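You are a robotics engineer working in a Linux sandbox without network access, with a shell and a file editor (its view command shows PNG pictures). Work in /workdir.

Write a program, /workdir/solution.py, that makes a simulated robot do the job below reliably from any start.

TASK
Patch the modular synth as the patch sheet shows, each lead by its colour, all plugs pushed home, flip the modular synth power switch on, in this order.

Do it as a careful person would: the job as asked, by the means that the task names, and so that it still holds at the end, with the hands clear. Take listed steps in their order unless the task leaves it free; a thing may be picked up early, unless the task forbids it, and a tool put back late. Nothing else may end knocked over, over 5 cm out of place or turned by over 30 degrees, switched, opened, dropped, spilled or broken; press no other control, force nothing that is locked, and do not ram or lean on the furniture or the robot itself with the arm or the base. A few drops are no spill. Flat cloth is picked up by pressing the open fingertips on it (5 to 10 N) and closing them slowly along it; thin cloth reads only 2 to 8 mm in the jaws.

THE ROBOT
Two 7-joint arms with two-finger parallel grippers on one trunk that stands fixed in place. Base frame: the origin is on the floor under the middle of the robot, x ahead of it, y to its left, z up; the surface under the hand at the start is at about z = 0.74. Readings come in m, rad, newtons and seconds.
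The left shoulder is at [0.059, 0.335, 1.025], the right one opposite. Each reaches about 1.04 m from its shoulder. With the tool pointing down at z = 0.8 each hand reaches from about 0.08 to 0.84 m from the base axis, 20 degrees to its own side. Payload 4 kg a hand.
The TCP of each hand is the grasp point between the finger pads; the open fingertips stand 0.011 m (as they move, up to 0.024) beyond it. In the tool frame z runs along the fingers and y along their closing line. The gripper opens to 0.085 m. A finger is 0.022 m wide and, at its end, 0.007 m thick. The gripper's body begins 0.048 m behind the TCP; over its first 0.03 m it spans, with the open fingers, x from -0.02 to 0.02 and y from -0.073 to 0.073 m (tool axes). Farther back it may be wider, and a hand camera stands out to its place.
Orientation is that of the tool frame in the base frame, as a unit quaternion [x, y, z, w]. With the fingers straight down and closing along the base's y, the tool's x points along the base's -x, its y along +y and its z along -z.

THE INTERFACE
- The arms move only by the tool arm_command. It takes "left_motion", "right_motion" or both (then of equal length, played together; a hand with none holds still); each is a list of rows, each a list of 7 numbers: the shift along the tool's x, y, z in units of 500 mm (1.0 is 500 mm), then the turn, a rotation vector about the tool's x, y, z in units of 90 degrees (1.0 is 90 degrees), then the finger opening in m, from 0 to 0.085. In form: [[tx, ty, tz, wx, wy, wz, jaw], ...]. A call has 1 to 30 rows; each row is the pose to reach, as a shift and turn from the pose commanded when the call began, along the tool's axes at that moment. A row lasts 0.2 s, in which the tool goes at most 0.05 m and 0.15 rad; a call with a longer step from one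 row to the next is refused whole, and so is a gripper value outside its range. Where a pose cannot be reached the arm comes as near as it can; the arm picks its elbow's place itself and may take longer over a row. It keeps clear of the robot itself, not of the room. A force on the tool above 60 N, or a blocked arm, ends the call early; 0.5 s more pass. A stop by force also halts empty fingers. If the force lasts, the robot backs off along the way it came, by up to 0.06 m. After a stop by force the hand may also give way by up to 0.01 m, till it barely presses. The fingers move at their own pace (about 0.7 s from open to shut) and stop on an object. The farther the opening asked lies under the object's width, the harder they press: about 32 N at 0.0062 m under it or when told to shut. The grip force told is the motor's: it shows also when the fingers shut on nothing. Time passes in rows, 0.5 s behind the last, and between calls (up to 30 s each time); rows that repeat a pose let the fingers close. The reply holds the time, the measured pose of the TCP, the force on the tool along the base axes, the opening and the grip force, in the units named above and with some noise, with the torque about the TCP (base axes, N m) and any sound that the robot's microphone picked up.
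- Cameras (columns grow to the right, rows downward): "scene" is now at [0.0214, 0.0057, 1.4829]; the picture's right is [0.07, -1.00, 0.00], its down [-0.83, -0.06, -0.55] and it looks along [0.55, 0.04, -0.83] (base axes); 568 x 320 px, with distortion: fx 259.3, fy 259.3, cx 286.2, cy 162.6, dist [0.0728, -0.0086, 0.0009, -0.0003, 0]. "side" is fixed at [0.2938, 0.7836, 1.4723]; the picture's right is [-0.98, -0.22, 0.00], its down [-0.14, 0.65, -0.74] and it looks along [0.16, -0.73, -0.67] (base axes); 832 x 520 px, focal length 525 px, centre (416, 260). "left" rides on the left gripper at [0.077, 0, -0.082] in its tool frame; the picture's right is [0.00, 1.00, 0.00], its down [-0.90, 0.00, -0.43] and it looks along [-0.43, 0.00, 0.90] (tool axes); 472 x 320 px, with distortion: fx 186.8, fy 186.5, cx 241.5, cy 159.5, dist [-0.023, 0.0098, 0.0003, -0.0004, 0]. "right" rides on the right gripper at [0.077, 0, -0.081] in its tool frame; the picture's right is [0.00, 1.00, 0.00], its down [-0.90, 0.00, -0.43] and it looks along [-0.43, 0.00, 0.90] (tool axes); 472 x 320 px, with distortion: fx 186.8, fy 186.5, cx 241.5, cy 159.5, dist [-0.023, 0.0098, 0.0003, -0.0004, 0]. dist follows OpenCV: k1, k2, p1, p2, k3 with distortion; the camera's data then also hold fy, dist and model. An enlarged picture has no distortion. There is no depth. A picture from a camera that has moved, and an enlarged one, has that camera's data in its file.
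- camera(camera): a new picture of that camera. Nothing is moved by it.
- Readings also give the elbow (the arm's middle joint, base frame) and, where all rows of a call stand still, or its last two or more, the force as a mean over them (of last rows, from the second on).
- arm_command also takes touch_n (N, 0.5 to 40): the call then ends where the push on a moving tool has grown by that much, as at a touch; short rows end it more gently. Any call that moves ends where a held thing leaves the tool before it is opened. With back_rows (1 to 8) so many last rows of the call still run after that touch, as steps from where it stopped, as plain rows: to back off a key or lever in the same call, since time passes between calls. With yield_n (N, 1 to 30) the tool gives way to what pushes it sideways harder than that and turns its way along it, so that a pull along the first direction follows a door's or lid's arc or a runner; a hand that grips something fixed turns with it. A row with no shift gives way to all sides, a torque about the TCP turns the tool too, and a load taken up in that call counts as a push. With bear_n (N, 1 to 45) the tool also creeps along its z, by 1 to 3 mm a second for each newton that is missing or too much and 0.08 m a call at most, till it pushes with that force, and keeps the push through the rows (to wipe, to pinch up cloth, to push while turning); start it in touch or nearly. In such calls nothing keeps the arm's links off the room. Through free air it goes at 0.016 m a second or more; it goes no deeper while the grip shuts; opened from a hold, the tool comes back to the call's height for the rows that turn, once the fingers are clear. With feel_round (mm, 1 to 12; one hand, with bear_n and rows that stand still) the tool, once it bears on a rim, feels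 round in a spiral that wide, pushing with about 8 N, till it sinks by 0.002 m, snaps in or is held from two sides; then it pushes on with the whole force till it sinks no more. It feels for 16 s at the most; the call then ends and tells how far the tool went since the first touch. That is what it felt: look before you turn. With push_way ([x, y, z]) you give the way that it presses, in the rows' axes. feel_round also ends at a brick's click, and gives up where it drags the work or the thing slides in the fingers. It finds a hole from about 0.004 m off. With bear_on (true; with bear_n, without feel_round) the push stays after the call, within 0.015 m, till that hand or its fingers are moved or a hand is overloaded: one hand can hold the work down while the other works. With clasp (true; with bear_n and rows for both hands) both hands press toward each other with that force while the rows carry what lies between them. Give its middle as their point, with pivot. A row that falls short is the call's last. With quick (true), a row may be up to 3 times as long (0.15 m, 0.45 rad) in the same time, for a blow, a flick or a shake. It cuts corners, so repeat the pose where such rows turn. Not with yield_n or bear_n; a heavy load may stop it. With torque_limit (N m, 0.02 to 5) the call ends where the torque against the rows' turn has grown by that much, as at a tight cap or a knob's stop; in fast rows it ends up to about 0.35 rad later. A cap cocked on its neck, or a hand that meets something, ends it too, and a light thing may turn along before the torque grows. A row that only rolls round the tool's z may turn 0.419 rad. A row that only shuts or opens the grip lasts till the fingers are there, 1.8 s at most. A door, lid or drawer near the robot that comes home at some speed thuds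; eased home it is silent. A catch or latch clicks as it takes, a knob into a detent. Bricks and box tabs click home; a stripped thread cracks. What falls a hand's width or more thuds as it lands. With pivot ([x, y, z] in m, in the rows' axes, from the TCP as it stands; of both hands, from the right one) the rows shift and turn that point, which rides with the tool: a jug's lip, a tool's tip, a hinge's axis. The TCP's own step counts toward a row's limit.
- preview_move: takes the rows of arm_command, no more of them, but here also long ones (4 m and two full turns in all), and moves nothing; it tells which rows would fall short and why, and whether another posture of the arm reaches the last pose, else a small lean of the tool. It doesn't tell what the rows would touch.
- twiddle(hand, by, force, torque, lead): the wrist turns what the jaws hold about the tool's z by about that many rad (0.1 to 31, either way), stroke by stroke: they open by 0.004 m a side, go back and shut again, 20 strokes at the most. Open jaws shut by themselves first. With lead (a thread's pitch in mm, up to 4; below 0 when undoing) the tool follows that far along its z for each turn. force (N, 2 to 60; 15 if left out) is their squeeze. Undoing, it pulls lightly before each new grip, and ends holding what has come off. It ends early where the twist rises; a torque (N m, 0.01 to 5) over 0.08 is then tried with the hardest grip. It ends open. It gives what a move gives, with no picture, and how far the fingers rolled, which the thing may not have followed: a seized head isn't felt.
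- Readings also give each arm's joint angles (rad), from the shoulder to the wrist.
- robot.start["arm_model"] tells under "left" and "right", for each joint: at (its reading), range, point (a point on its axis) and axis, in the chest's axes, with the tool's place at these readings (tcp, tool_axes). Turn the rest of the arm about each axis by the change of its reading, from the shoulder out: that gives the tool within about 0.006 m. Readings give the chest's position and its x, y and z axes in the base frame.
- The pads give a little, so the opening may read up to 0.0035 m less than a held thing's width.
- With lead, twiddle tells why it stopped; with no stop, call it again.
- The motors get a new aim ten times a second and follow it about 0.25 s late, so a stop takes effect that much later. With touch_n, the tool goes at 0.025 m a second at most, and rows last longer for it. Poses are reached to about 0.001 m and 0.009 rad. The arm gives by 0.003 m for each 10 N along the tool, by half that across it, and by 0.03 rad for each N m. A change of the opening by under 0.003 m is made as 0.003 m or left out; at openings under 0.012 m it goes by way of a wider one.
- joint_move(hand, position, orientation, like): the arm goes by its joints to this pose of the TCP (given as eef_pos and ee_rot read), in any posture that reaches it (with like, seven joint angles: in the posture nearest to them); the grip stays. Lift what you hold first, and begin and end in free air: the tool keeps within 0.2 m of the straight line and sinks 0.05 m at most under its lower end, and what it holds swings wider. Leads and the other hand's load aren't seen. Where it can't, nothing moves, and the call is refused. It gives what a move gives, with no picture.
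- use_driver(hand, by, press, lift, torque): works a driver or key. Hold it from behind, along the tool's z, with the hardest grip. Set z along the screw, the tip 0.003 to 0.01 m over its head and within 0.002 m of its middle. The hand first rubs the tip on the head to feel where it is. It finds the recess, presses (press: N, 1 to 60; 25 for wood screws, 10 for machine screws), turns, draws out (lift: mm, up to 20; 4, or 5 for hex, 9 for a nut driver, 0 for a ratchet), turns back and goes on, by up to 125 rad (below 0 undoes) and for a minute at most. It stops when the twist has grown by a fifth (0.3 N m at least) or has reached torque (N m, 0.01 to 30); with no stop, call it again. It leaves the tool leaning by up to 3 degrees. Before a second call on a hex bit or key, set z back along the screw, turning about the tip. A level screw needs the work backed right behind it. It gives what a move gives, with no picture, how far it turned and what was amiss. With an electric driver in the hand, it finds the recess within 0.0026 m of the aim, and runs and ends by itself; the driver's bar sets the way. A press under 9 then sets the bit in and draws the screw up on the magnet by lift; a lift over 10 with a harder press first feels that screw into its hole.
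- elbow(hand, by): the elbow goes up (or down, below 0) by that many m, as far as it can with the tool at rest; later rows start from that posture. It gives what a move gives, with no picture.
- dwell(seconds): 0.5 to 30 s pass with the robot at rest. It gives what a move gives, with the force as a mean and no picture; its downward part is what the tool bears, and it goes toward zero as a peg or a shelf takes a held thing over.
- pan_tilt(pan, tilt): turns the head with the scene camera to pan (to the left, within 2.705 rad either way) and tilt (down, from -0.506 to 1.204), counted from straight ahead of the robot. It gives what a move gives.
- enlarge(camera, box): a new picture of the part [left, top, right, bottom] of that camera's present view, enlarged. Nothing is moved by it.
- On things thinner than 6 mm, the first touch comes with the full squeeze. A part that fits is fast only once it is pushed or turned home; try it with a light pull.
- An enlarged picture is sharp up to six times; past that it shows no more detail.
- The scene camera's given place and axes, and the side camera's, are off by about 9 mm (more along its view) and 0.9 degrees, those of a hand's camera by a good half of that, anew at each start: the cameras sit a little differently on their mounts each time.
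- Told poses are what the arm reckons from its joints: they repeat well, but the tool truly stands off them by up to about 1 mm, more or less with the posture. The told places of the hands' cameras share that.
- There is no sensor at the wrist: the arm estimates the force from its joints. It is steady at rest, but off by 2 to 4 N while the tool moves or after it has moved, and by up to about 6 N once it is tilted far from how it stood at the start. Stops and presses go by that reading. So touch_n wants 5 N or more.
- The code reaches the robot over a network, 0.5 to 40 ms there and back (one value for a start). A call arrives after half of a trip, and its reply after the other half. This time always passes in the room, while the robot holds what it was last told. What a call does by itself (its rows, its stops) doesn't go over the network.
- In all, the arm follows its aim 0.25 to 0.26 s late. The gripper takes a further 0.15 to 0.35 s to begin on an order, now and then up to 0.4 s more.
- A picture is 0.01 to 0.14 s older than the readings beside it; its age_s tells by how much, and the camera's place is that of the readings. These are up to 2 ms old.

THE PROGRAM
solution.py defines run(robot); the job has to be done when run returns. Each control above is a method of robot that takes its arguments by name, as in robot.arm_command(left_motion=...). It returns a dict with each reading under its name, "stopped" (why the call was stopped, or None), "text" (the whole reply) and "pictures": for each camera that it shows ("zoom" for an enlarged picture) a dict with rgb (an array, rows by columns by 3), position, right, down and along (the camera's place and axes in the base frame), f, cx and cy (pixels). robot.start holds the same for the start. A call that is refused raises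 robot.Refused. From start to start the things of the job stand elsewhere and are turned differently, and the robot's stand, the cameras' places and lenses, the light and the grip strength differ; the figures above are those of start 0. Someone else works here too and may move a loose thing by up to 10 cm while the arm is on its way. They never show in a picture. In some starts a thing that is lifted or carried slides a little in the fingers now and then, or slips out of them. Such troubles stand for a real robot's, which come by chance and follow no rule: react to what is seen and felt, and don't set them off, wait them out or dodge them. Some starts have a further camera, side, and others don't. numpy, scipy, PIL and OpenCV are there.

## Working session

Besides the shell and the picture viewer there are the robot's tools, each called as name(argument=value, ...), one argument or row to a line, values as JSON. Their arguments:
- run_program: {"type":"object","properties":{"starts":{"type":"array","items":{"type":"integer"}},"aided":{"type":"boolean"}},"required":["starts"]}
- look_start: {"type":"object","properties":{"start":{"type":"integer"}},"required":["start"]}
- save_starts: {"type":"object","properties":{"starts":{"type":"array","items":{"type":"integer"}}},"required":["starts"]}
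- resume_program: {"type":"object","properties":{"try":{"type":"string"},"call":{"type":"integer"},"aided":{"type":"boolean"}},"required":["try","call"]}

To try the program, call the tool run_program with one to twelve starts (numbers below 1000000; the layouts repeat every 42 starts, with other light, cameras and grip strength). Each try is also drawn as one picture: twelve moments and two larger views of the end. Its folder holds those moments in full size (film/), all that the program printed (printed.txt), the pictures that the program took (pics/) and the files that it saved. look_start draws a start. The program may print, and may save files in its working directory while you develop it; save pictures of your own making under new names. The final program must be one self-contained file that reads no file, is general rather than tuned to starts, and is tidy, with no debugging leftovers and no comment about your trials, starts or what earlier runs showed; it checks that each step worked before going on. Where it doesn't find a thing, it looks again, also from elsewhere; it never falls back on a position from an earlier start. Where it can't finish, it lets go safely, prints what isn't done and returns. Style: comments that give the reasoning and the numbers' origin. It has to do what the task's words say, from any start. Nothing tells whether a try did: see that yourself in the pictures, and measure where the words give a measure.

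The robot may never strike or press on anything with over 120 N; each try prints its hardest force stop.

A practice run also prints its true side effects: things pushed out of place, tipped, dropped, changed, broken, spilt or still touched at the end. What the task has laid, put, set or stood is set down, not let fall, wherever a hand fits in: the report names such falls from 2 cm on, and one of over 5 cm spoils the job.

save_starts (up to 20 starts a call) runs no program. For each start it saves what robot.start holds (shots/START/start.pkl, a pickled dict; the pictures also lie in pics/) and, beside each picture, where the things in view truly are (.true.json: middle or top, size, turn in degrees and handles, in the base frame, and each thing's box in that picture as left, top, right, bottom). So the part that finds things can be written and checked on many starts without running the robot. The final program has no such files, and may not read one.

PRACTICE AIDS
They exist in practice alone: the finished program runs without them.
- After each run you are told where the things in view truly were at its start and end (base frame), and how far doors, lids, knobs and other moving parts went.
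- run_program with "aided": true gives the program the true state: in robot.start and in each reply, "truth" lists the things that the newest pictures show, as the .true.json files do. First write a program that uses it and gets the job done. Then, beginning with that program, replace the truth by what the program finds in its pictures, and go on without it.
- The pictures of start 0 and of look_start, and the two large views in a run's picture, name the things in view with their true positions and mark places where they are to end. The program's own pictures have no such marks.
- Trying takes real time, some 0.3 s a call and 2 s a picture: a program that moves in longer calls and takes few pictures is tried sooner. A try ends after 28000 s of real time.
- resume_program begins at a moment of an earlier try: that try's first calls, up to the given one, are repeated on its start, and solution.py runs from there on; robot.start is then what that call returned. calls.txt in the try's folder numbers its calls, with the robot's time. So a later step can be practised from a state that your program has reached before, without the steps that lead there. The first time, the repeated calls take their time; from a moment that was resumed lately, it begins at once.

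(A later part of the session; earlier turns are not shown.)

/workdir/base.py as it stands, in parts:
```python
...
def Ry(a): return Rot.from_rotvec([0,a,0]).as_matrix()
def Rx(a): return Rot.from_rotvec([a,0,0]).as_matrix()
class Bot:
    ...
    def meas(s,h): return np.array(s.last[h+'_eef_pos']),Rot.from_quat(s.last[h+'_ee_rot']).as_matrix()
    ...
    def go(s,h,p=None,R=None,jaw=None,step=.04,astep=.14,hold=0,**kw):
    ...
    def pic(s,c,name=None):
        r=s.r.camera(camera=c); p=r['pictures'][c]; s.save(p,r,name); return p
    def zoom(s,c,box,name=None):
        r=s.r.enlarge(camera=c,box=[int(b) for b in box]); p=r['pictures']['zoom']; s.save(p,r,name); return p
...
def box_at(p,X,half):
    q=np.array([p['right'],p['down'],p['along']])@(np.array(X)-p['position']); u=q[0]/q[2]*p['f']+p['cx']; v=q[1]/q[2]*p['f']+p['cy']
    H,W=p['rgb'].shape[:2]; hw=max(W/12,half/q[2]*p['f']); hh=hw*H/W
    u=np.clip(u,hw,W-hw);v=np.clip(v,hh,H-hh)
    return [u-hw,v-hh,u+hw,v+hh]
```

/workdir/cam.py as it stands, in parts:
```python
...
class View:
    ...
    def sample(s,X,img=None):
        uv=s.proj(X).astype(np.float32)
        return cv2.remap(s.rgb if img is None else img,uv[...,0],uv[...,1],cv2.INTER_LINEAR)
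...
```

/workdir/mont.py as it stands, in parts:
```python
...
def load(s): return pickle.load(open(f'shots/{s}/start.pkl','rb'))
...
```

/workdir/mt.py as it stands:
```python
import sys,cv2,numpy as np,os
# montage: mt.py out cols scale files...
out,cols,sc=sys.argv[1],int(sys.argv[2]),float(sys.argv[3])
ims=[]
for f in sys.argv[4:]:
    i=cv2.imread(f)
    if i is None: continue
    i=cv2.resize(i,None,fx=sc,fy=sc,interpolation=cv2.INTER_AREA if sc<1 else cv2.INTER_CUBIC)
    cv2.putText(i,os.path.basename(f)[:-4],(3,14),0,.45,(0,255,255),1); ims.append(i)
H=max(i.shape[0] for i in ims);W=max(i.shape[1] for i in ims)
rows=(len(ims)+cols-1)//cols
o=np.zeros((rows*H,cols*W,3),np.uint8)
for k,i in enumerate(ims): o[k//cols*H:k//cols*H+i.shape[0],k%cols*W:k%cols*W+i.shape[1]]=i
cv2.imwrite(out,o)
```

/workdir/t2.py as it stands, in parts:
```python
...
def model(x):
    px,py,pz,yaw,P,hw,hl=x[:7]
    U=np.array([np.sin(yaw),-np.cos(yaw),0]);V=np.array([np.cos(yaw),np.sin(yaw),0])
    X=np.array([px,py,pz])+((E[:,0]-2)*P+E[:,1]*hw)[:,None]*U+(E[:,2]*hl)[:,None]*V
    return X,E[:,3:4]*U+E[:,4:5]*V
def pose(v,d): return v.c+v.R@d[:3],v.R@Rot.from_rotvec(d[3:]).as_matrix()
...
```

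```bash
cd /workdir; cat base.py > solution.py; cat >> solution.py <<'E'
def run(robot):
    import io,contextlib
    b=Bot(robot); d=np.radians; up=np.array([0,0,1.]); b.jaw['right']=0
    p0,R2=b.cmd['right']; off=np.array([.02,0,-.047]); tipT=R2.T@off
    J=p0+off; J[2]=.8030; print(J)
    def q(*a,**k):
        with contextlib.redirect_stdout(io.StringIO()): return b.go(*a,**k)
    pl=b.pic('left')
    for k,(dx,dy,pit,rol) in enumerate([(0,0,0,0),(0,1,0,0),(0,-1,0,0),(1,0,0,0),(-1,0,0,0),(0,2,0,0),(0,-2,0,0),(2,0,0,0)]):
        R=Rx(d(rol))@Ry(d(pit))@R2; T=J+np.array([dx,dy,0])*1e-3
        q('right',T+up*.004-R@tipT,R,hold=2); F0=np.array(b.last['right_ft_force'])
        b.zoom('left',box_at(pl,J+up*.015,.03),f'a{k}0');b.zoom('right',[200,145,282,200],f'a{k}1')
        q('right',T-up*.007-R@tipT,R,hold=2,step=.002)
        m=b.meas('right'); print((dx,dy,pit,rol),np.round((m[0]+m[1]@tipT-J)*1e3,1),np.round(b.last['right_ft_force']-F0,1),b.last.get('heard',''))
        b.zoom('left',box_at(pl,J+up*.015,.03),f'a{k}2')
        q('right',T+up*.004-R@tipT,R,step=.004)
E
```

```text
(no output)
```

resume_program(
  try="runs/007_start0",
  call=28,
)

```text
start 0: the program ran to its end; ended at 68 s after 49 calls; force stops 0; side effects: ms blue a is still touched; picture: runs/010_start0/film.png
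truly, at the start (base frame, m): yellow patch lead middle [0.348, 0.236, 0.743]; yellow plug middle [0.354, 0.41, 0.746], turned -7.0 degrees; yellow plug middle [0.341, 0.063, 0.746], turned -7.0 degrees; blue patch lead middle [0.343, -0.208, 0.743]; blue plug middle [0.333, -0.035, 0.746], turned -1.0 degrees; blue plug middle [0.352, -0.382, 0.746], turned -1.0 degrees; green patch lead middle [0.404, 0.2, 0.743]; green plug middle [0.428, 0.372, 0.746], turned -13.0 degrees; green plug middle [0.378, 0.028, 0.746], turned -12.0 degrees; red patch lead middle [0.383, -0.216, 0.743]; red plug middle [0.377, -0.042, 0.746], turned -2.0 degrees; red plug middle [0.388, -0.389, 0.746], turned -2.0 degrees; purple patch lead middle [0.678, 0.185, 0.743]; purple plug middle [0.641, 0.355, 0.746], turned 4.0 degrees; purple plug middle [0.715, 0.014, 0.746], turned 8.0 degrees; orange patch lead middle [0.674, -0.24, 0.743]
truly, at the end (base frame, m): yellow patch lead middle [0.348, 0.236, 0.743]; yellow plug middle [0.354, 0.41, 0.746], turned -7.0 degrees; yellow plug middle [0.341, 0.063, 0.746], turned -7.0 degrees; blue patch lead middle [0.565, -0.123, 0.859]; blue plug middle [0.514, -0.048, 0.831], turned 0.0 degrees; blue plug middle [0.491, -0.141, 0.809], turned -123.0 degrees; green patch lead middle [0.404, 0.2, 0.743]; green plug middle [0.428, 0.372, 0.746], turned -13.0 degrees; green plug middle [0.378, 0.028, 0.746], turned -12.0 degrees; red patch lead middle [0.383, -0.216, 0.743]; red plug middle [0.377, -0.042, 0.746], turned 2.0 degrees; red plug middle [0.388, -0.389, 0.746], turned 2.0 degrees; purple patch lead middle [0.678, 0.185, 0.743]; purple plug middle [0.641, 0.355, 0.746], turned 4.0 degrees; purple plug middle [0.715, 0.014, 0.746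], turned 8.0 degrees; orange patch lead middle [0.674, -0.24, 0.743]
[ 0.511  -0.0473  0.803 ]
(0, 0, 0, 0) [-0.1  0.1 -5.7] [0.8 0.8 3.3] 
(0, 1, 0, 0) [ 0.6  0.5 -5.9] [-0.3 -1.9  4.2] 
(0, -1, 0, 0) [ 0.7  0.3 -5.1] [1.7 4.  2.7] 
(1, 0, 0, 0) [ 0.9  0.2 -5.9] [-1.3 -0.3  2.3] 
(-1, 0, 0, 0) [ 0.1  0.3 -5.2] [2.8 1.9 3.1] 
(0, 2, 0, 0) [ 1.1  2.6 -1.7] [-0.5 -1.5  7.6] 
(0, -2, 0, 0) [ 0.3 -0.2 -5.3] [-0.7  2.5  1.3] 
(2, 0, 0, 0) [ 3.1  0.7 -1.8] [-0.4 -1.1  7.9]
```

```bash
cd /workdir/runs/010_start0; python /workdir/mt.py /workdir/v/a.png 6 0.6 a??.png
```

```text
(no output)
```

View /workdir/v/a.png

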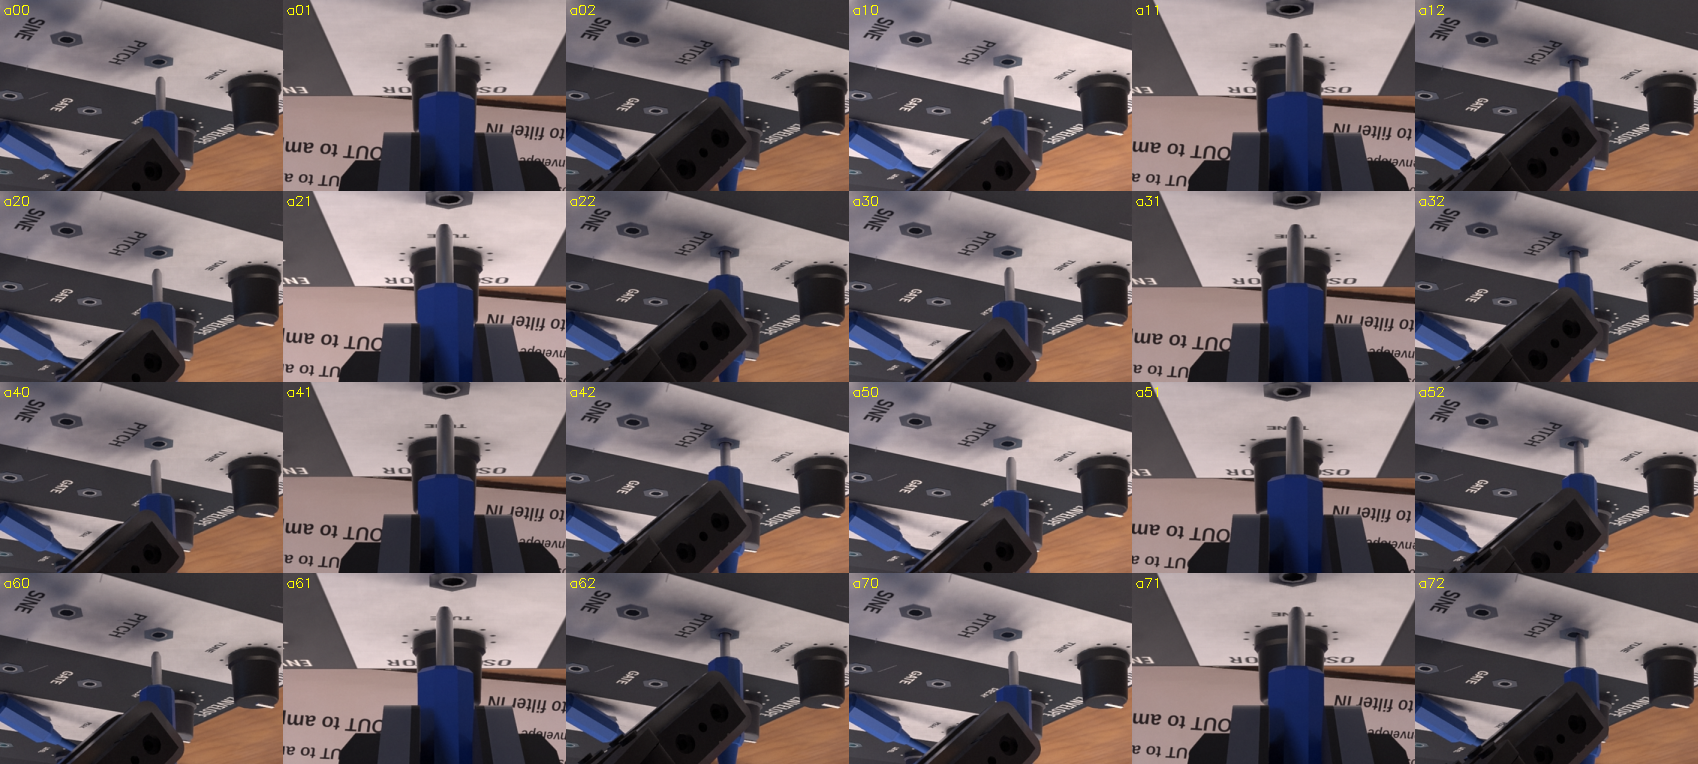

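```bash
cd /workdir
cat > t3.py <<'E'
from cam import *
import json,glob
def find(v,z=.803):
    step=.004; n=190; g=(np.arange(2*n)-n)*step; best=(-9,)
    L=np.log(v.rgb.astype(np.float32).min(2)+12)
    for yaw in np.radians(np.arange(-40,41,2.5)):
        U=np.array([np.sin(yaw),-np.cos(yaw),0]);V=np.array([np.cos(yaw),np.sin(yaw),0])
        X=np.array([.55,0,z])+g[None,:,None]*U+g[90:-90,None,None]*V
        im=v.sample(X,L); m=cv2.blur(im,(11,12))
        c=lambda k,j:np.roll(m,(-j,-round((k-2)*.0573/step)),(0,1))
        sc=sum(np.min([c(k,j) for k in(0,2,4)],0)-np.max([c(k,j) for k in(1,3,5)],0) for j in(-14,0,14))/3
        sc+=.3*(sum(c(k,j) for k in(0,2,4) for j in(-14,14))-sum(c(k,j) for k in(0,2,4) for j in(-28,28)))/6
        i=np.unravel_index(sc.argmax(),sc.shape)
        if sc[i]>best[0]: best=(sc[i],X[i],yaw)
    return best
for s in range(42):
    d=pickle.load(open(f'shots/{s}/start.pkl','rb')); v=View(d['pictures']['scene'])
    sc,o,yaw=find(v); U=np.array([np.sin(yaw),-np.cos(yaw),0]);V=np.array([np.cos(yaw),np.sin(yaw),0])
    th={}
    for f in glob.glob(f'shots/{s}/pics/*.true.json'):
        for t in json.load(open(f))['things']:
            if 'plug' in t['name']: th[tuple(t['centre'])]=t['name'][0]
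    def gap(c):
        q=np.array(c)-o; return np.hypot(max(abs(q@U-.05)-.213,0),max(abs(q@V)-.09,0))
    print(s,'%.1f'%sc,np.round(o[:2],2),round(np.degrees(yaw)),' '.join(n+str(round(gap(c)*100)) for c,n in sorted(th.items(),key=lambda a:(a[1],-a[0][1]))),'y %.2f %.2f'%(min(c[1] for c in th),max(c[1] for c in th)),'x %.2f %.2f'%(min(c[0] for c in th),max(c[0] for c in th)))
E
python t3.py
```

```text
0 1.1 [ 0.5  -0.05] 2 b8 b10 g26 g3 p24 p12 r4 r8 y31 y7 y -0.39 0.41 x 0.33 0.71
1 1.0 [0.53 0.2 ] 0 b9 b28 g18 g6 p11 p13 r6 r21 y20 y10 y -0.34 0.53 x 0.34 0.75
2 0.9 [ 0.44 -0.06] 2 b10 b23 g19 g2 p20 p6 r3 r17 y21 y6 y -0.56 0.31 x 0.26 0.59
3 1.0 [ 0.52 -0.03] 0 b7 b23 g22 g5 p26 p1 r10 r8 y25 y8 y -0.52 0.38 x 0.33 0.74
4 1.0 [0.47 0.12] 0 b8 b23 g19 g4 p13 p10 r5 r19 y18 y8 y -0.36 0.46 x 0.28 0.66
5 1.1 [0.58 0.13] -2 b8 b28 g16 g4 p17 p3 r3 r22 y21 y10 y -0.39 0.48 x 0.38 0.69
6 1.0 [0.53 0.  ] 2 b11 b17 g20 g6 p14 p11 r7 r23 y22 y10 y -0.50 0.37 x 0.33 0.73
7 1.0 [0.51 0.04] 0 b7 b23 g13 g4 p14 p6 r1 r23 y19 y6 y -0.45 0.38 x 0.34 0.65
8 1.1 [ 0.5  -0.04] -2 b9 b9 g26 g5 p29 p4 r3 r10 y29 y9 y -0.40 0.41 x 0.33 0.64
9 1.0 [0.5  0.18] -2 b8 b19 g14 g3 p9 p10 r3 r20 y18 y7 y -0.29 0.52 x 0.33 0.69
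10 1.0 [0.47 0.06] -2 b9 b19 g19 g5 p16 p4 r5 r21 y20 y8 y -0.41 0.41 x 0.28 0.60
11 1.0 [0.47 0.02] -2 b9 b25 g10 g4 p16 p4 r3 r26 y14 y8 y -0.50 0.29 x 0.28 0.69
12 1.0 [0.52 0.03] -2 b8 b20 g18 g4 p14 p4 r5 r24 y18 y8 y -0.46 0.36 x 0.33 0.64
13 0.8 [0.43 0.06] 0 b9 b25 g13 g5 p10 p7 r6 r24 y16 y11 y -0.44 0.36 x 0.23 0.60
14 1.0 [0.51 0.13] -2 b6 b28 g6 g8 p16 p3 r3 r20 y18 y8 y -0.42 0.46 x 0.33 0.63
15 1.1 [0.56 0.13] -2 b7 b23 g21 g4 p20 p11 r5 r14 y24 y9 y -0.35 0.51 x 0.37 0.78
16 1.0 [0.47 0.  ] -5 b8 b26 g13 g6 p10 p8 r4 r28 y17 y10 y -0.53 0.31 x 0.28 0.66
17 1.0 [0.5  0.01] 2 b8 b22 g20 g4 p18 p4 r4 r16 y21 y7 y -0.46 0.37 x 0.34 0.64
18 1.1 [0.56 0.14] -2 b8 b16 g13 g3 p15 p4 r2 r21 y20 y8 y -0.33 0.48 x 0.38 0.69
19 1.0 [ 0.39 -0.06] 0 b5 b18 g22 g4 p20 p4 r2 r16 y20 y6 y -0.49 0.32 x 0.23 0.52
20 1.2 [ 0.61 -0.06] 0 b9 b14 g25 g2 p21 p13 r2 r10 y26 y7 y -0.44 0.35 x 0.43 0.84
21 1.0 [0.49 0.13] 5 b7 b22 g18 g3 p19 p9 r4 r21 y17 y6 y -0.34 0.47 x 0.33 0.73
22 1.0 [ 0.46 -0.  ] -2 b7 b18 g25 g4 p16 p11 r3 r15 y26 y10 y -0.44 0.41 x 0.28 0.66
23 1.0 [0.53 0.05] -2 b11 b26 g17 g6 p14 p3 r7 r21 y17 y10 y -0.48 0.38 x 0.32 0.65
24 0.9 [0.5  0.03] -2 b8 b23 g17 g3 p19 p9 r2 r16 y15 y6 y -0.45 0.36 x 0.32 0.75
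25 1.1 [0.52 0.05] -5 b7 b23 g20 g5 p14 p9 r4 r19 y15 y9 y -0.43 0.42 x 0.34 0.70
26 1.1 [ 0.58 -0.02] -2 b9 b18 g22 g6 p9 p9 r6 r21 y22 y9 y -0.48 0.36 x 0.38 0.76
27 1.1 [ 0.51 -0.01] 2 b9 b18 g27 g4 p21 p7 r4 r12 y24 y8 y -0.44 0.42 x 0.33 0.72
28 1.0 [0.42 0.09] 0 b10 b22 g19 g5 p18 p4 r6 r19 y20 y11 y -0.36 0.44 x 0.23 0.55
29 1.1 [0.56 0.08] 0 b7 b14 g17 g4 p20 p10 r4 r23 y21 y8 y -0.41 0.43 x 0.37 0.83
30 1.1 [0.57 0.02] 2 b10 b16 g25 g6 p28 p3 r4 r10 y32 y9 y -0.36 0.48 x 0.38 0.69
31 0.8 [0.42 0.  ] -2 b10 b20 g22 g11 p14 p8 r4 r22 y22 y8 y -0.48 0.38 x 0.22 0.62
32 1.1 [0.56 0.09] 2 b7 b16 g26 g3 p19 p11 r3 r15 y28 y6 y -0.32 0.52 x 0.38 0.76
33 1.0 [0.45 0.13] 5 b12 b23 g23 g2 p18 p5 r4 r11 y21 y7 y -0.38 0.51 x 0.26 0.59
34 1.0 [0.47 0.1 ] -2 b9 b29 g15 g6 p17 p14 r5 r19 y17 y10 y -0.44 0.41 x 0.27 0.72
35 0.9 [0.45 0.13] 0 b9 b25 g18 g4 p24 p16 r4 r18 y17 y8 y -0.37 0.47 x 0.27 0.74
36 0.9 [0.41 0.1 ] 0 b7 b24 g16 g3 p13 p9 r3 r23 y17 y7 y -0.39 0.43 x 0.25 0.60
37 1.0 [0.51 0.01] 0 b10 b20 g20 g5 p17 p3 r5 r22 y21 y9 y -0.47 0.37 x 0.32 0.64
38 1.0 [0.47 0.12] -2 b7 b26 g15 g10 p18 p11 r5 r14 y19 y9 y -0.39 0.47 x 0.28 0.72
39 1.0 [0.49 0.11] 0 b6 b17 g19 g2 p21 p4 r2 r23 y19 y5 y -0.39 0.48 x 0.34 0.63
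40 1.0 [0.51 0.07] 2 b7 b18 g18 g6 p23 p4 r4 r15 y25 y9 y -0.35 0.47 x 0.32 0.64
41 1.1 [ 0.53 -0.  ] -2 b9 b19 g21 g4 p22 p3 r5 r23 y23 y8 y -0.50 0.37 x 0.33 0.65
```

```bash
cd /workdir
mkdir -p src; cat > src/20_kin.py <<'E'
# ---------------------------------------------------------------- kinematics

def turns(axis, angles):
    """Rotation matrices about one unit axis, for an array of angles."""
    k = np.cross(np.eye(3), axis)
    a = np.asarray(angles)[..., None, None]
    return np.eye(3) + np.sin(a) * k + (1 - np.cos(a)) * (k @ k)


def zyz(m):
    """Both sets of z-y-z Euler angles of the matrices m."""
    a = np.arctan2(m[:, 1, 2], m[:, 0, 2])
    b = np.arccos(np.clip(m[:, 2, 2], -1, 1))
    c = np.arctan2(m[:, 2, 1], -m[:, 2, 0])
    return np.stack([a, b, c], 1), np.stack([a + np.pi, -b, c + np.pi], 1)


class Chain:
    """One arm's kinematics, from robot.start["arm_model"]."""

    def __init__(self, model, chest, chest_axes):
        self.at = np.array(model["at"])
        self.low, self.high = np.array(model["range"]).T
        self.points = chest + np.array(model["point"]) @ chest_axes
        self.axes = unit(np.array(model["axis"]) @ chest_axes)
        self.tcp = chest + np.array(model["tcp"]) @ chest_axes
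        self.tool = orthonormal((np.array(model["tool_axes"]) @ chest_axes).T)
        # At all-zero readings the arm points straight up; that gives its lengths and each joint's sense.
        tcp, self.tool0, points, axes = (a[0] for a in self.forward(np.zeros((1, 7))))
        self.sense = np.sign(axes[np.arange(7), [2, 1, 2, 1, 2, 1, 2]])
        self.shoulder = np.array([*points[0, :2], points[1, 2]])
        self.upper, self.fore, self.hand = np.diff([*points[[1, 3, 5], 2], tcp[2]])

    def forward(self, q):
        """TCP, tool axes, joint points and joint axes for each row of q."""
        rot = np.tile(np.eye(3), (len(q), 1, 1))
        shift = np.zeros((len(q), 3))
        points, axes = [], []
        for point, axis, angle in zip(self.points, self.axes, (q - self.at).T):
            points.append(rot @ point + shift)
            axes.append(rot @ axis)
            rot = rot @ turns(axis, angle)
            shift = points[-1] - rot @ point
        return rot @ self.tcp + shift, rot @ self.tool, np.stack(points, 1), np.stack(axes, 1)

    def margin(self, q):
        return np.minimum(q - self.low, self.high - q).min(-1)

    def postures(self, pose):
        """Joint angles that reach the pose, for elbows swung every 9 degrees and both wrist flips."""
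        reach = pose.p - self.hand * pose.R[:, 2] - self.shoulder
        d = norm(reach)
        bend = (d * d - self.upper ** 2 - self.fore ** 2) / (2 * self.upper * self.fore)
        if abs(bend) > 0.99:
            return np.zeros((0, 7))
        bend = np.arccos(bend)
        n = reach / d
        top = unit(UP - n * n[2])
        swing = np.radians(np.arange(-90, 91, 9))[:, None]
        along = (d * d + self.upper ** 2 - self.fore ** 2) / (2 * d)
        elbow = along * n + np.sqrt(self.upper ** 2 - along ** 2) * (np.cos(swing) * top + np.sin(swing) * np.cross(n, top))
        z = unit(elbow)
        y = unit(np.cross(z, reach - elbow))
        upper = np.stack([np.cross(y, z), y, z], -1)
        wrist = (upper @ turns(np.eye(3)[1], bend)).transpose(0, 2, 1) @ pose.R @ self.tool0.T
        q = np.vstack([np.c_[s, np.full(len(s), bend), w] for s in zyz(upper) for w in zyz(wrist)])
        q = wrapped(q * self.sense)
        q = q[self.margin(q) > -0.05]
        # The links are set off sideways by some 12 mm, which the closed form leaves out: polish by Newton steps.
        for _ in range(4):
            if not len(q):
                return q
            p, rot, points, axes = self.forward(q)
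            miss = np.c_[pose.p - p, 0.5 * np.cross(rot, pose.R, axis=-2).sum(-1)]
            jac = np.concatenate([np.cross(axes, p[:, None] - points), axes], -1)
            q = q + (jac @ np.linalg.solve(jac.transpose(0, 2, 1) @ jac + 1e-5 * np.eye(6), miss[..., None]))[..., 0]
        return q[(norm(miss) < 0.002) & (self.margin(q) > JOINT_MARGIN)]


E
cat > src/10_math.py <<'E'
# ---------------------------------------------------------------- geometry

UP = np.array([0.0, 0.0, 1.0])
Pose = namedtuple("Pose", "p R")


def norm(v):
    return np.linalg.norm(v, axis=-1)


def unit(v):
    v = np.asarray(v, float)
    return v / np.maximum(norm(v), 1e-12)[..., None]


def wrapped(angle):
    return (angle + np.pi) % (2 * np.pi) - np.pi


def rotation(vector):
    return Rotation.from_rotvec(np.array(vector, float)).as_matrix()


def turn_of(matrix):
    return Rotation.from_matrix(matrix).as_rotvec()


def orthonormal(matrix):
    return Rotation.from_matrix(matrix).as_matrix()


def level(heading):
    return np.array([np.cos(heading), np.sin(heading), 0.0])


def frame(z, x):
    """Axes with the given z and an x as near to the given one as can be."""
    z = unit(z)
    x = unit(x - z * (z @ x))
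    return np.stack([x, np.cross(z, x), z], 1)


def attitude(heading, tilt):
    """Tool axes with the camera behind the fingers as seen along the heading, and the fingers
    swung from straight down towards the heading by tilt (above 0 the camera is the low side)."""
    ahead = level(heading)
    return frame(np.sin(tilt) * ahead - np.cos(tilt) * UP, -np.cos(tilt) * ahead - np.sin(tilt) * UP)


def shifted(pose, by):
    return Pose(pose.p + by, pose.R)


def between(a, b, share):
    return Pose(a.p + share * (b.p - a.p), a.R @ rotation(share * turn_of(a.R.T @ b.R)))


E
cat > src/00_head.py <<'E'
from collections import namedtuple
import cv2
import numpy as np
from scipy import ndimage
from scipy.optimize import least_squares
from scipy.spatial.transform import Rotation
JOINT_MARGIN=0.08
E
cat > x_test.py <<'E'
def run(robot):
    import time
    s=robot.start; A=np.array(s['chest axes']); ch={h:Chain(s['arm_model'][h],np.array(s['chest position']),A) for h in('left','right')}
    last=s
    def jm(h,pose,pick):
        nonlocal last
        t=time.time(); Q=ch[h].postures(pose); t1=time.time()-t
        q0=np.array(last[h+'_joint angles']); q=Q[np.argmin(pick(Q,q0))]; t0=last['time_s']; t=time.time()
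        try: last=robot.joint_move(hand=h,position=pose.p.tolist(),orientation=Rotation.from_matrix(pose.R).as_quat().tolist(),like=q.tolist())
        except robot.Refused as e: print('REF',e,np.round(q,2)); return
        print(h[0],len(Q),'%.3f'%t1,'dq %.2f'%abs(q-q0).max(),'T %.1f real %.1f'%(last['time_s']-t0,time.time()-t),'qerr',np.round(last[h+'_joint angles']-q,2),'e',np.round((last[h+'_eef_pos']-pose.p)*1e3,1),last['stopped'],[l for l in last['text'].split('\n') if not l.startswith(('time_s','left_','right_','chest','head')) and 'joints allow' not in l])
    near=lambda Q,q0:norm(Q-q0); d=np.radians
    jm('left',Pose(np.array([.42,.3,1.1]),attitude(0,0)),near)
    jm('left',Pose(np.array([.42,.32,1.1]),attitude(0,0)),near)
    jm('left',Pose(np.array([.42,.32,1.1]),attitude(0,0)),lambda Q,q0:abs(norm(Q-q0)-.8))
    jm('left',Pose(np.array([.42,.32,1.1]),attitude(d(-90),0)),lambda Q,q0:norm((Q-q0)[:,:6]))
    jm('left',Pose(np.array([.42,.32,1.1]),attitude(d(-40),0)),lambda Q,q0:Q[:,5]+norm((Q-q0)[:,:4]))
    jm('right',Pose(np.array([.42,-.25,.95]),attitude(0,0)),near)
    jm('left',Pose(np.array([.42,.15,1.05]),attitude(d(-90),d(65))),lambda Q,q0:norm(Q-q0))
    robot.camera(camera='left'); robot.enlarge(camera='left',box=[120,90,360,250])
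    robot.arm_command(right_motion=[[0,0,0,0,0,0,.011]]*4)
    jm('right',Pose(np.array([.42,-.2,.95]),attitude(d(-90),0)),near)
    robot.enlarge(camera='left',box=[120,90,360,250])
    jm('right',Pose(np.array([.42,-.2,.95]),attitude(d(-180),0)),near)
    robot.enlarge(camera='left',box=[120,90,360,250])
E
cat src/00_head.py src/10_math.py src/20_kin.py x_test.py > solution.py; python -c "
import solution as S,pickle,numpy as np
s=pickle.load(open('shots/0/start.pkl','rb'))
for h in('left','right'):
    c=S.Chain(s['arm_model'][h],np.array(s['chest position']),np.array(s['chest axes']))
    print(c.sense,c.shoulder,c.upper,c.fore,c.hand,c.tool0.round(2).tolist())
    Q=c.postures(S.Pose(np.array(s[h+'_eef_pos']),S.attitude(0,0))); print(len(Q),Q[np.argmin(S.norm(Q-s[h+'_joint angles']))].round(2),s[h+'_joint angles'])
"
```

```text
[-1.  1.  1.  1.  1.  1.  1.] [0.059868 0.330224 1.0245  ] 0.42073968023105524 0.31439534250853396 0.3095002666083766 [[-1.0, 0.0, 0.0], [-0.0, -1.0, 0.0], [0.0, 0.0, 1.0]]
62 [-0.03  0.35 -0.38  1.38  0.13  1.43  2.8 ] [-0.099, 0.365, -0.482, 1.381, 0.166, 1.436, 2.761]
[ 1.  1. -1.  1. -1.  1. -1.] [ 0.060132 -0.329776  1.0245  ] 0.42073883521686906 0.31428904593474516 0.3095015571175428 [[-1.0, 0.0, -0.0], [-0.0, -1.0, 0.0], [-0.0, 0.0, 1.0]]
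50 [-0.04  0.22 -0.55  1.33  0.11  1.62  2.65] [-0.159, 0.241, -0.721, 1.33, 0.161, 1.627, 2.606]
```

run_program(
  starts=[0],
)

```text
start 0: the program ran to its end; ended at 38 s after 14 calls; force stops 0; side effects: none; picture: runs/011_start0/film.png
truly, at the start (base frame, m): yellow patch lead middle [0.348, 0.236, 0.743]; yellow plug middle [0.354, 0.41, 0.746], turned -7.0 degrees; yellow plug middle [0.341, 0.063, 0.746], turned -7.0 degrees; blue patch lead middle [0.343, -0.208, 0.743]; blue plug middle [0.333, -0.035, 0.746], turned -1.0 degrees; blue plug middle [0.352, -0.382, 0.746], turned -1.0 degrees; green patch lead middle [0.404, 0.2, 0.743]; green plug middle [0.428, 0.372, 0.746], turned -13.0 degrees; green plug middle [0.378, 0.028, 0.746], turned -12.0 degrees; red patch lead middle [0.383, -0.216, 0.743]; red plug middle [0.377, -0.042, 0.746], turned -2.0 degrees; red plug middle [0.388, -0.389, 0.746], turned -2.0 degrees; purple patch lead middle [0.678, 0.185, 0.743]; purple plug middle [0.641, 0.355, 0.746], turned 4.0 degrees; purple plug middle [0.715, 0.014, 0.746], turned 8.0 degrees; orange patch lead middle [0.674, -0.24, 0.743]
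truly, at the end (base frame, m): yellow patch lead middle [0.348, 0.236, 0.743]; yellow plug middle [0.354, 0.41, 0.746], turned -7.0 degrees; yellow plug middle [0.341, 0.063, 0.746], turned -7.0 degrees; blue patch lead middle [0.343, -0.208, 0.743]; blue plug middle [0.333, -0.035, 0.746], turned -1.0 degrees; blue plug middle [0.352, -0.382, 0.746], turned -1.0 degrees; green patch lead middle [0.404, 0.2, 0.743]; green plug middle [0.428, 0.372, 0.746], turned -13.0 degrees; green plug middle [0.378, 0.028, 0.746], turned -12.0 degrees; red patch lead middle [0.383, -0.216, 0.743]; red plug middle [0.377, -0.042, 0.746], turned -2.0 degrees; red plug middle [0.388, -0.389, 0.746], turned -2.0 degrees; purple patch lead middle [0.678, 0.185, 0.743]; purple plug middle [0.641, 0.355, 0.746], turned 4.0 degrees; purple plug middle [0.715, 0.014, 0.746], turned 8.0 degrees; orange patch lead middle [0.674, -0.24, 0.743]
l 64 0.003 dq 0.46 T 1.9 real 1.4 qerr [ 0.   -0.01  0.01  0.   -0.01 -0.01  0.01] e [0.1 0.1 0.3] None []
l 65 0.003 dq 0.40 T 1.7 real 1.3 qerr [ 0.   -0.01  0.01  0.   -0.01 -0.    0.01] e [0.  0.4 0.1] None []
l 65 0.003 dq 0.46 T 1.9 real 1.4 qerr [-0.    0.   -0.01  0.    0.    0.   -0.  ] e [0.  0.3 0.3] None []
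l 69 0.003 dq 4.71 T 14.1 real 9.7 qerr [-0.01 -0.06  0.08  0.   -0.06 -0.04  0.08] e [-0.2  0.   0.1] None []
REF it found no way there; nothing moved [-0.97  0.44 -1.5   1.54 -2.7  -1.57  0.18]
r 74 0.002 dq 0.63 T 2.5 real 1.9 qerr [-0.02  0.   -0.03  0.    0.01 -0.   -0.01] e [-0.2 -0.4 -0.3] None []
l 52 0.007 dq 0.83 T 3.1 real 2.1 qerr [-0.01 -0.04  0.05  0.   -0.09 -0.01  0.09] e [ 0.  -0.5  0.2] None []
r 72 0.003 dq 1.68 T 8.0 real 3.8 qerr [ 0.01  0.    0.   -0.    0.   -0.   -0.  ] e [ 0.  -0.1 -0.1] None []
r 73 0.003 dq 1.40 T 4.8 real 3.3 qerr [-0.04  0.   -0.04 -0.    0.01  0.   -0.02] e [-0.4 -0.2  0. ] None []
```

```bash
cd /workdir
cat >> cam.py <<'E'
import json
def lp(f):
    f=f.replace('.png','').replace('.json',''); p=json.load(open(f+'.json')); p['rgb']=cv2.imread(f+'.png')[...,::-1].copy(); return p
E
cat > t4.py <<'E'
from cam import *
import glob,solution as S
fs=sorted(glob.glob('runs/011_start0/pics/*zoom.png')); out=[]
for f,(p,hd,ax) in zip(fs,[([.42,-.25,.95],0,0),([.42,-.2,.95],-90,1),([.42,-.2,.95],-180,0)]):
    v=View(lp(f)); d=np.load('x5.npy')[13:19]; v.c=v.c+v.R@d[:3]; v.R=v.R@Rot.from_rotvec(d[3:]).as_matrix()
    R=S.attitude(np.radians(hd),0); a=np.arange(-.12,.12,.0005); z=np.arange(-.24,.04,.0005)
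    im=v.sample(p+a[None,:,None]*R[:,ax]+z[:,None,None]*R[:,2]); im=(255*(im/255.)**.5).astype(np.uint8)
    for u in np.arange(-.12,.12,.02): 
        for w in np.arange(-.24,.04,.02): cv2.circle(im,(int((u+.12)/.0005),int((w+.24)/.0005)),1,(0,255,0),-1)
        cv2.putText(im,str(round(u*1e3)),(int((u+.12)/.0005)-8,552),0,.35,(0,255,0))
    for w in np.arange(-.24,.04,.02): cv2.putText(im,str(round(w*1e3)),(2,int((w+.24)/.0005)+4),0,.35,(0,255,0))
    out.append(im)
cv2.imwrite('v/a.png',np.hstack(out)[...,::-1])
E
python t4.py
```

```text
(no output)
```

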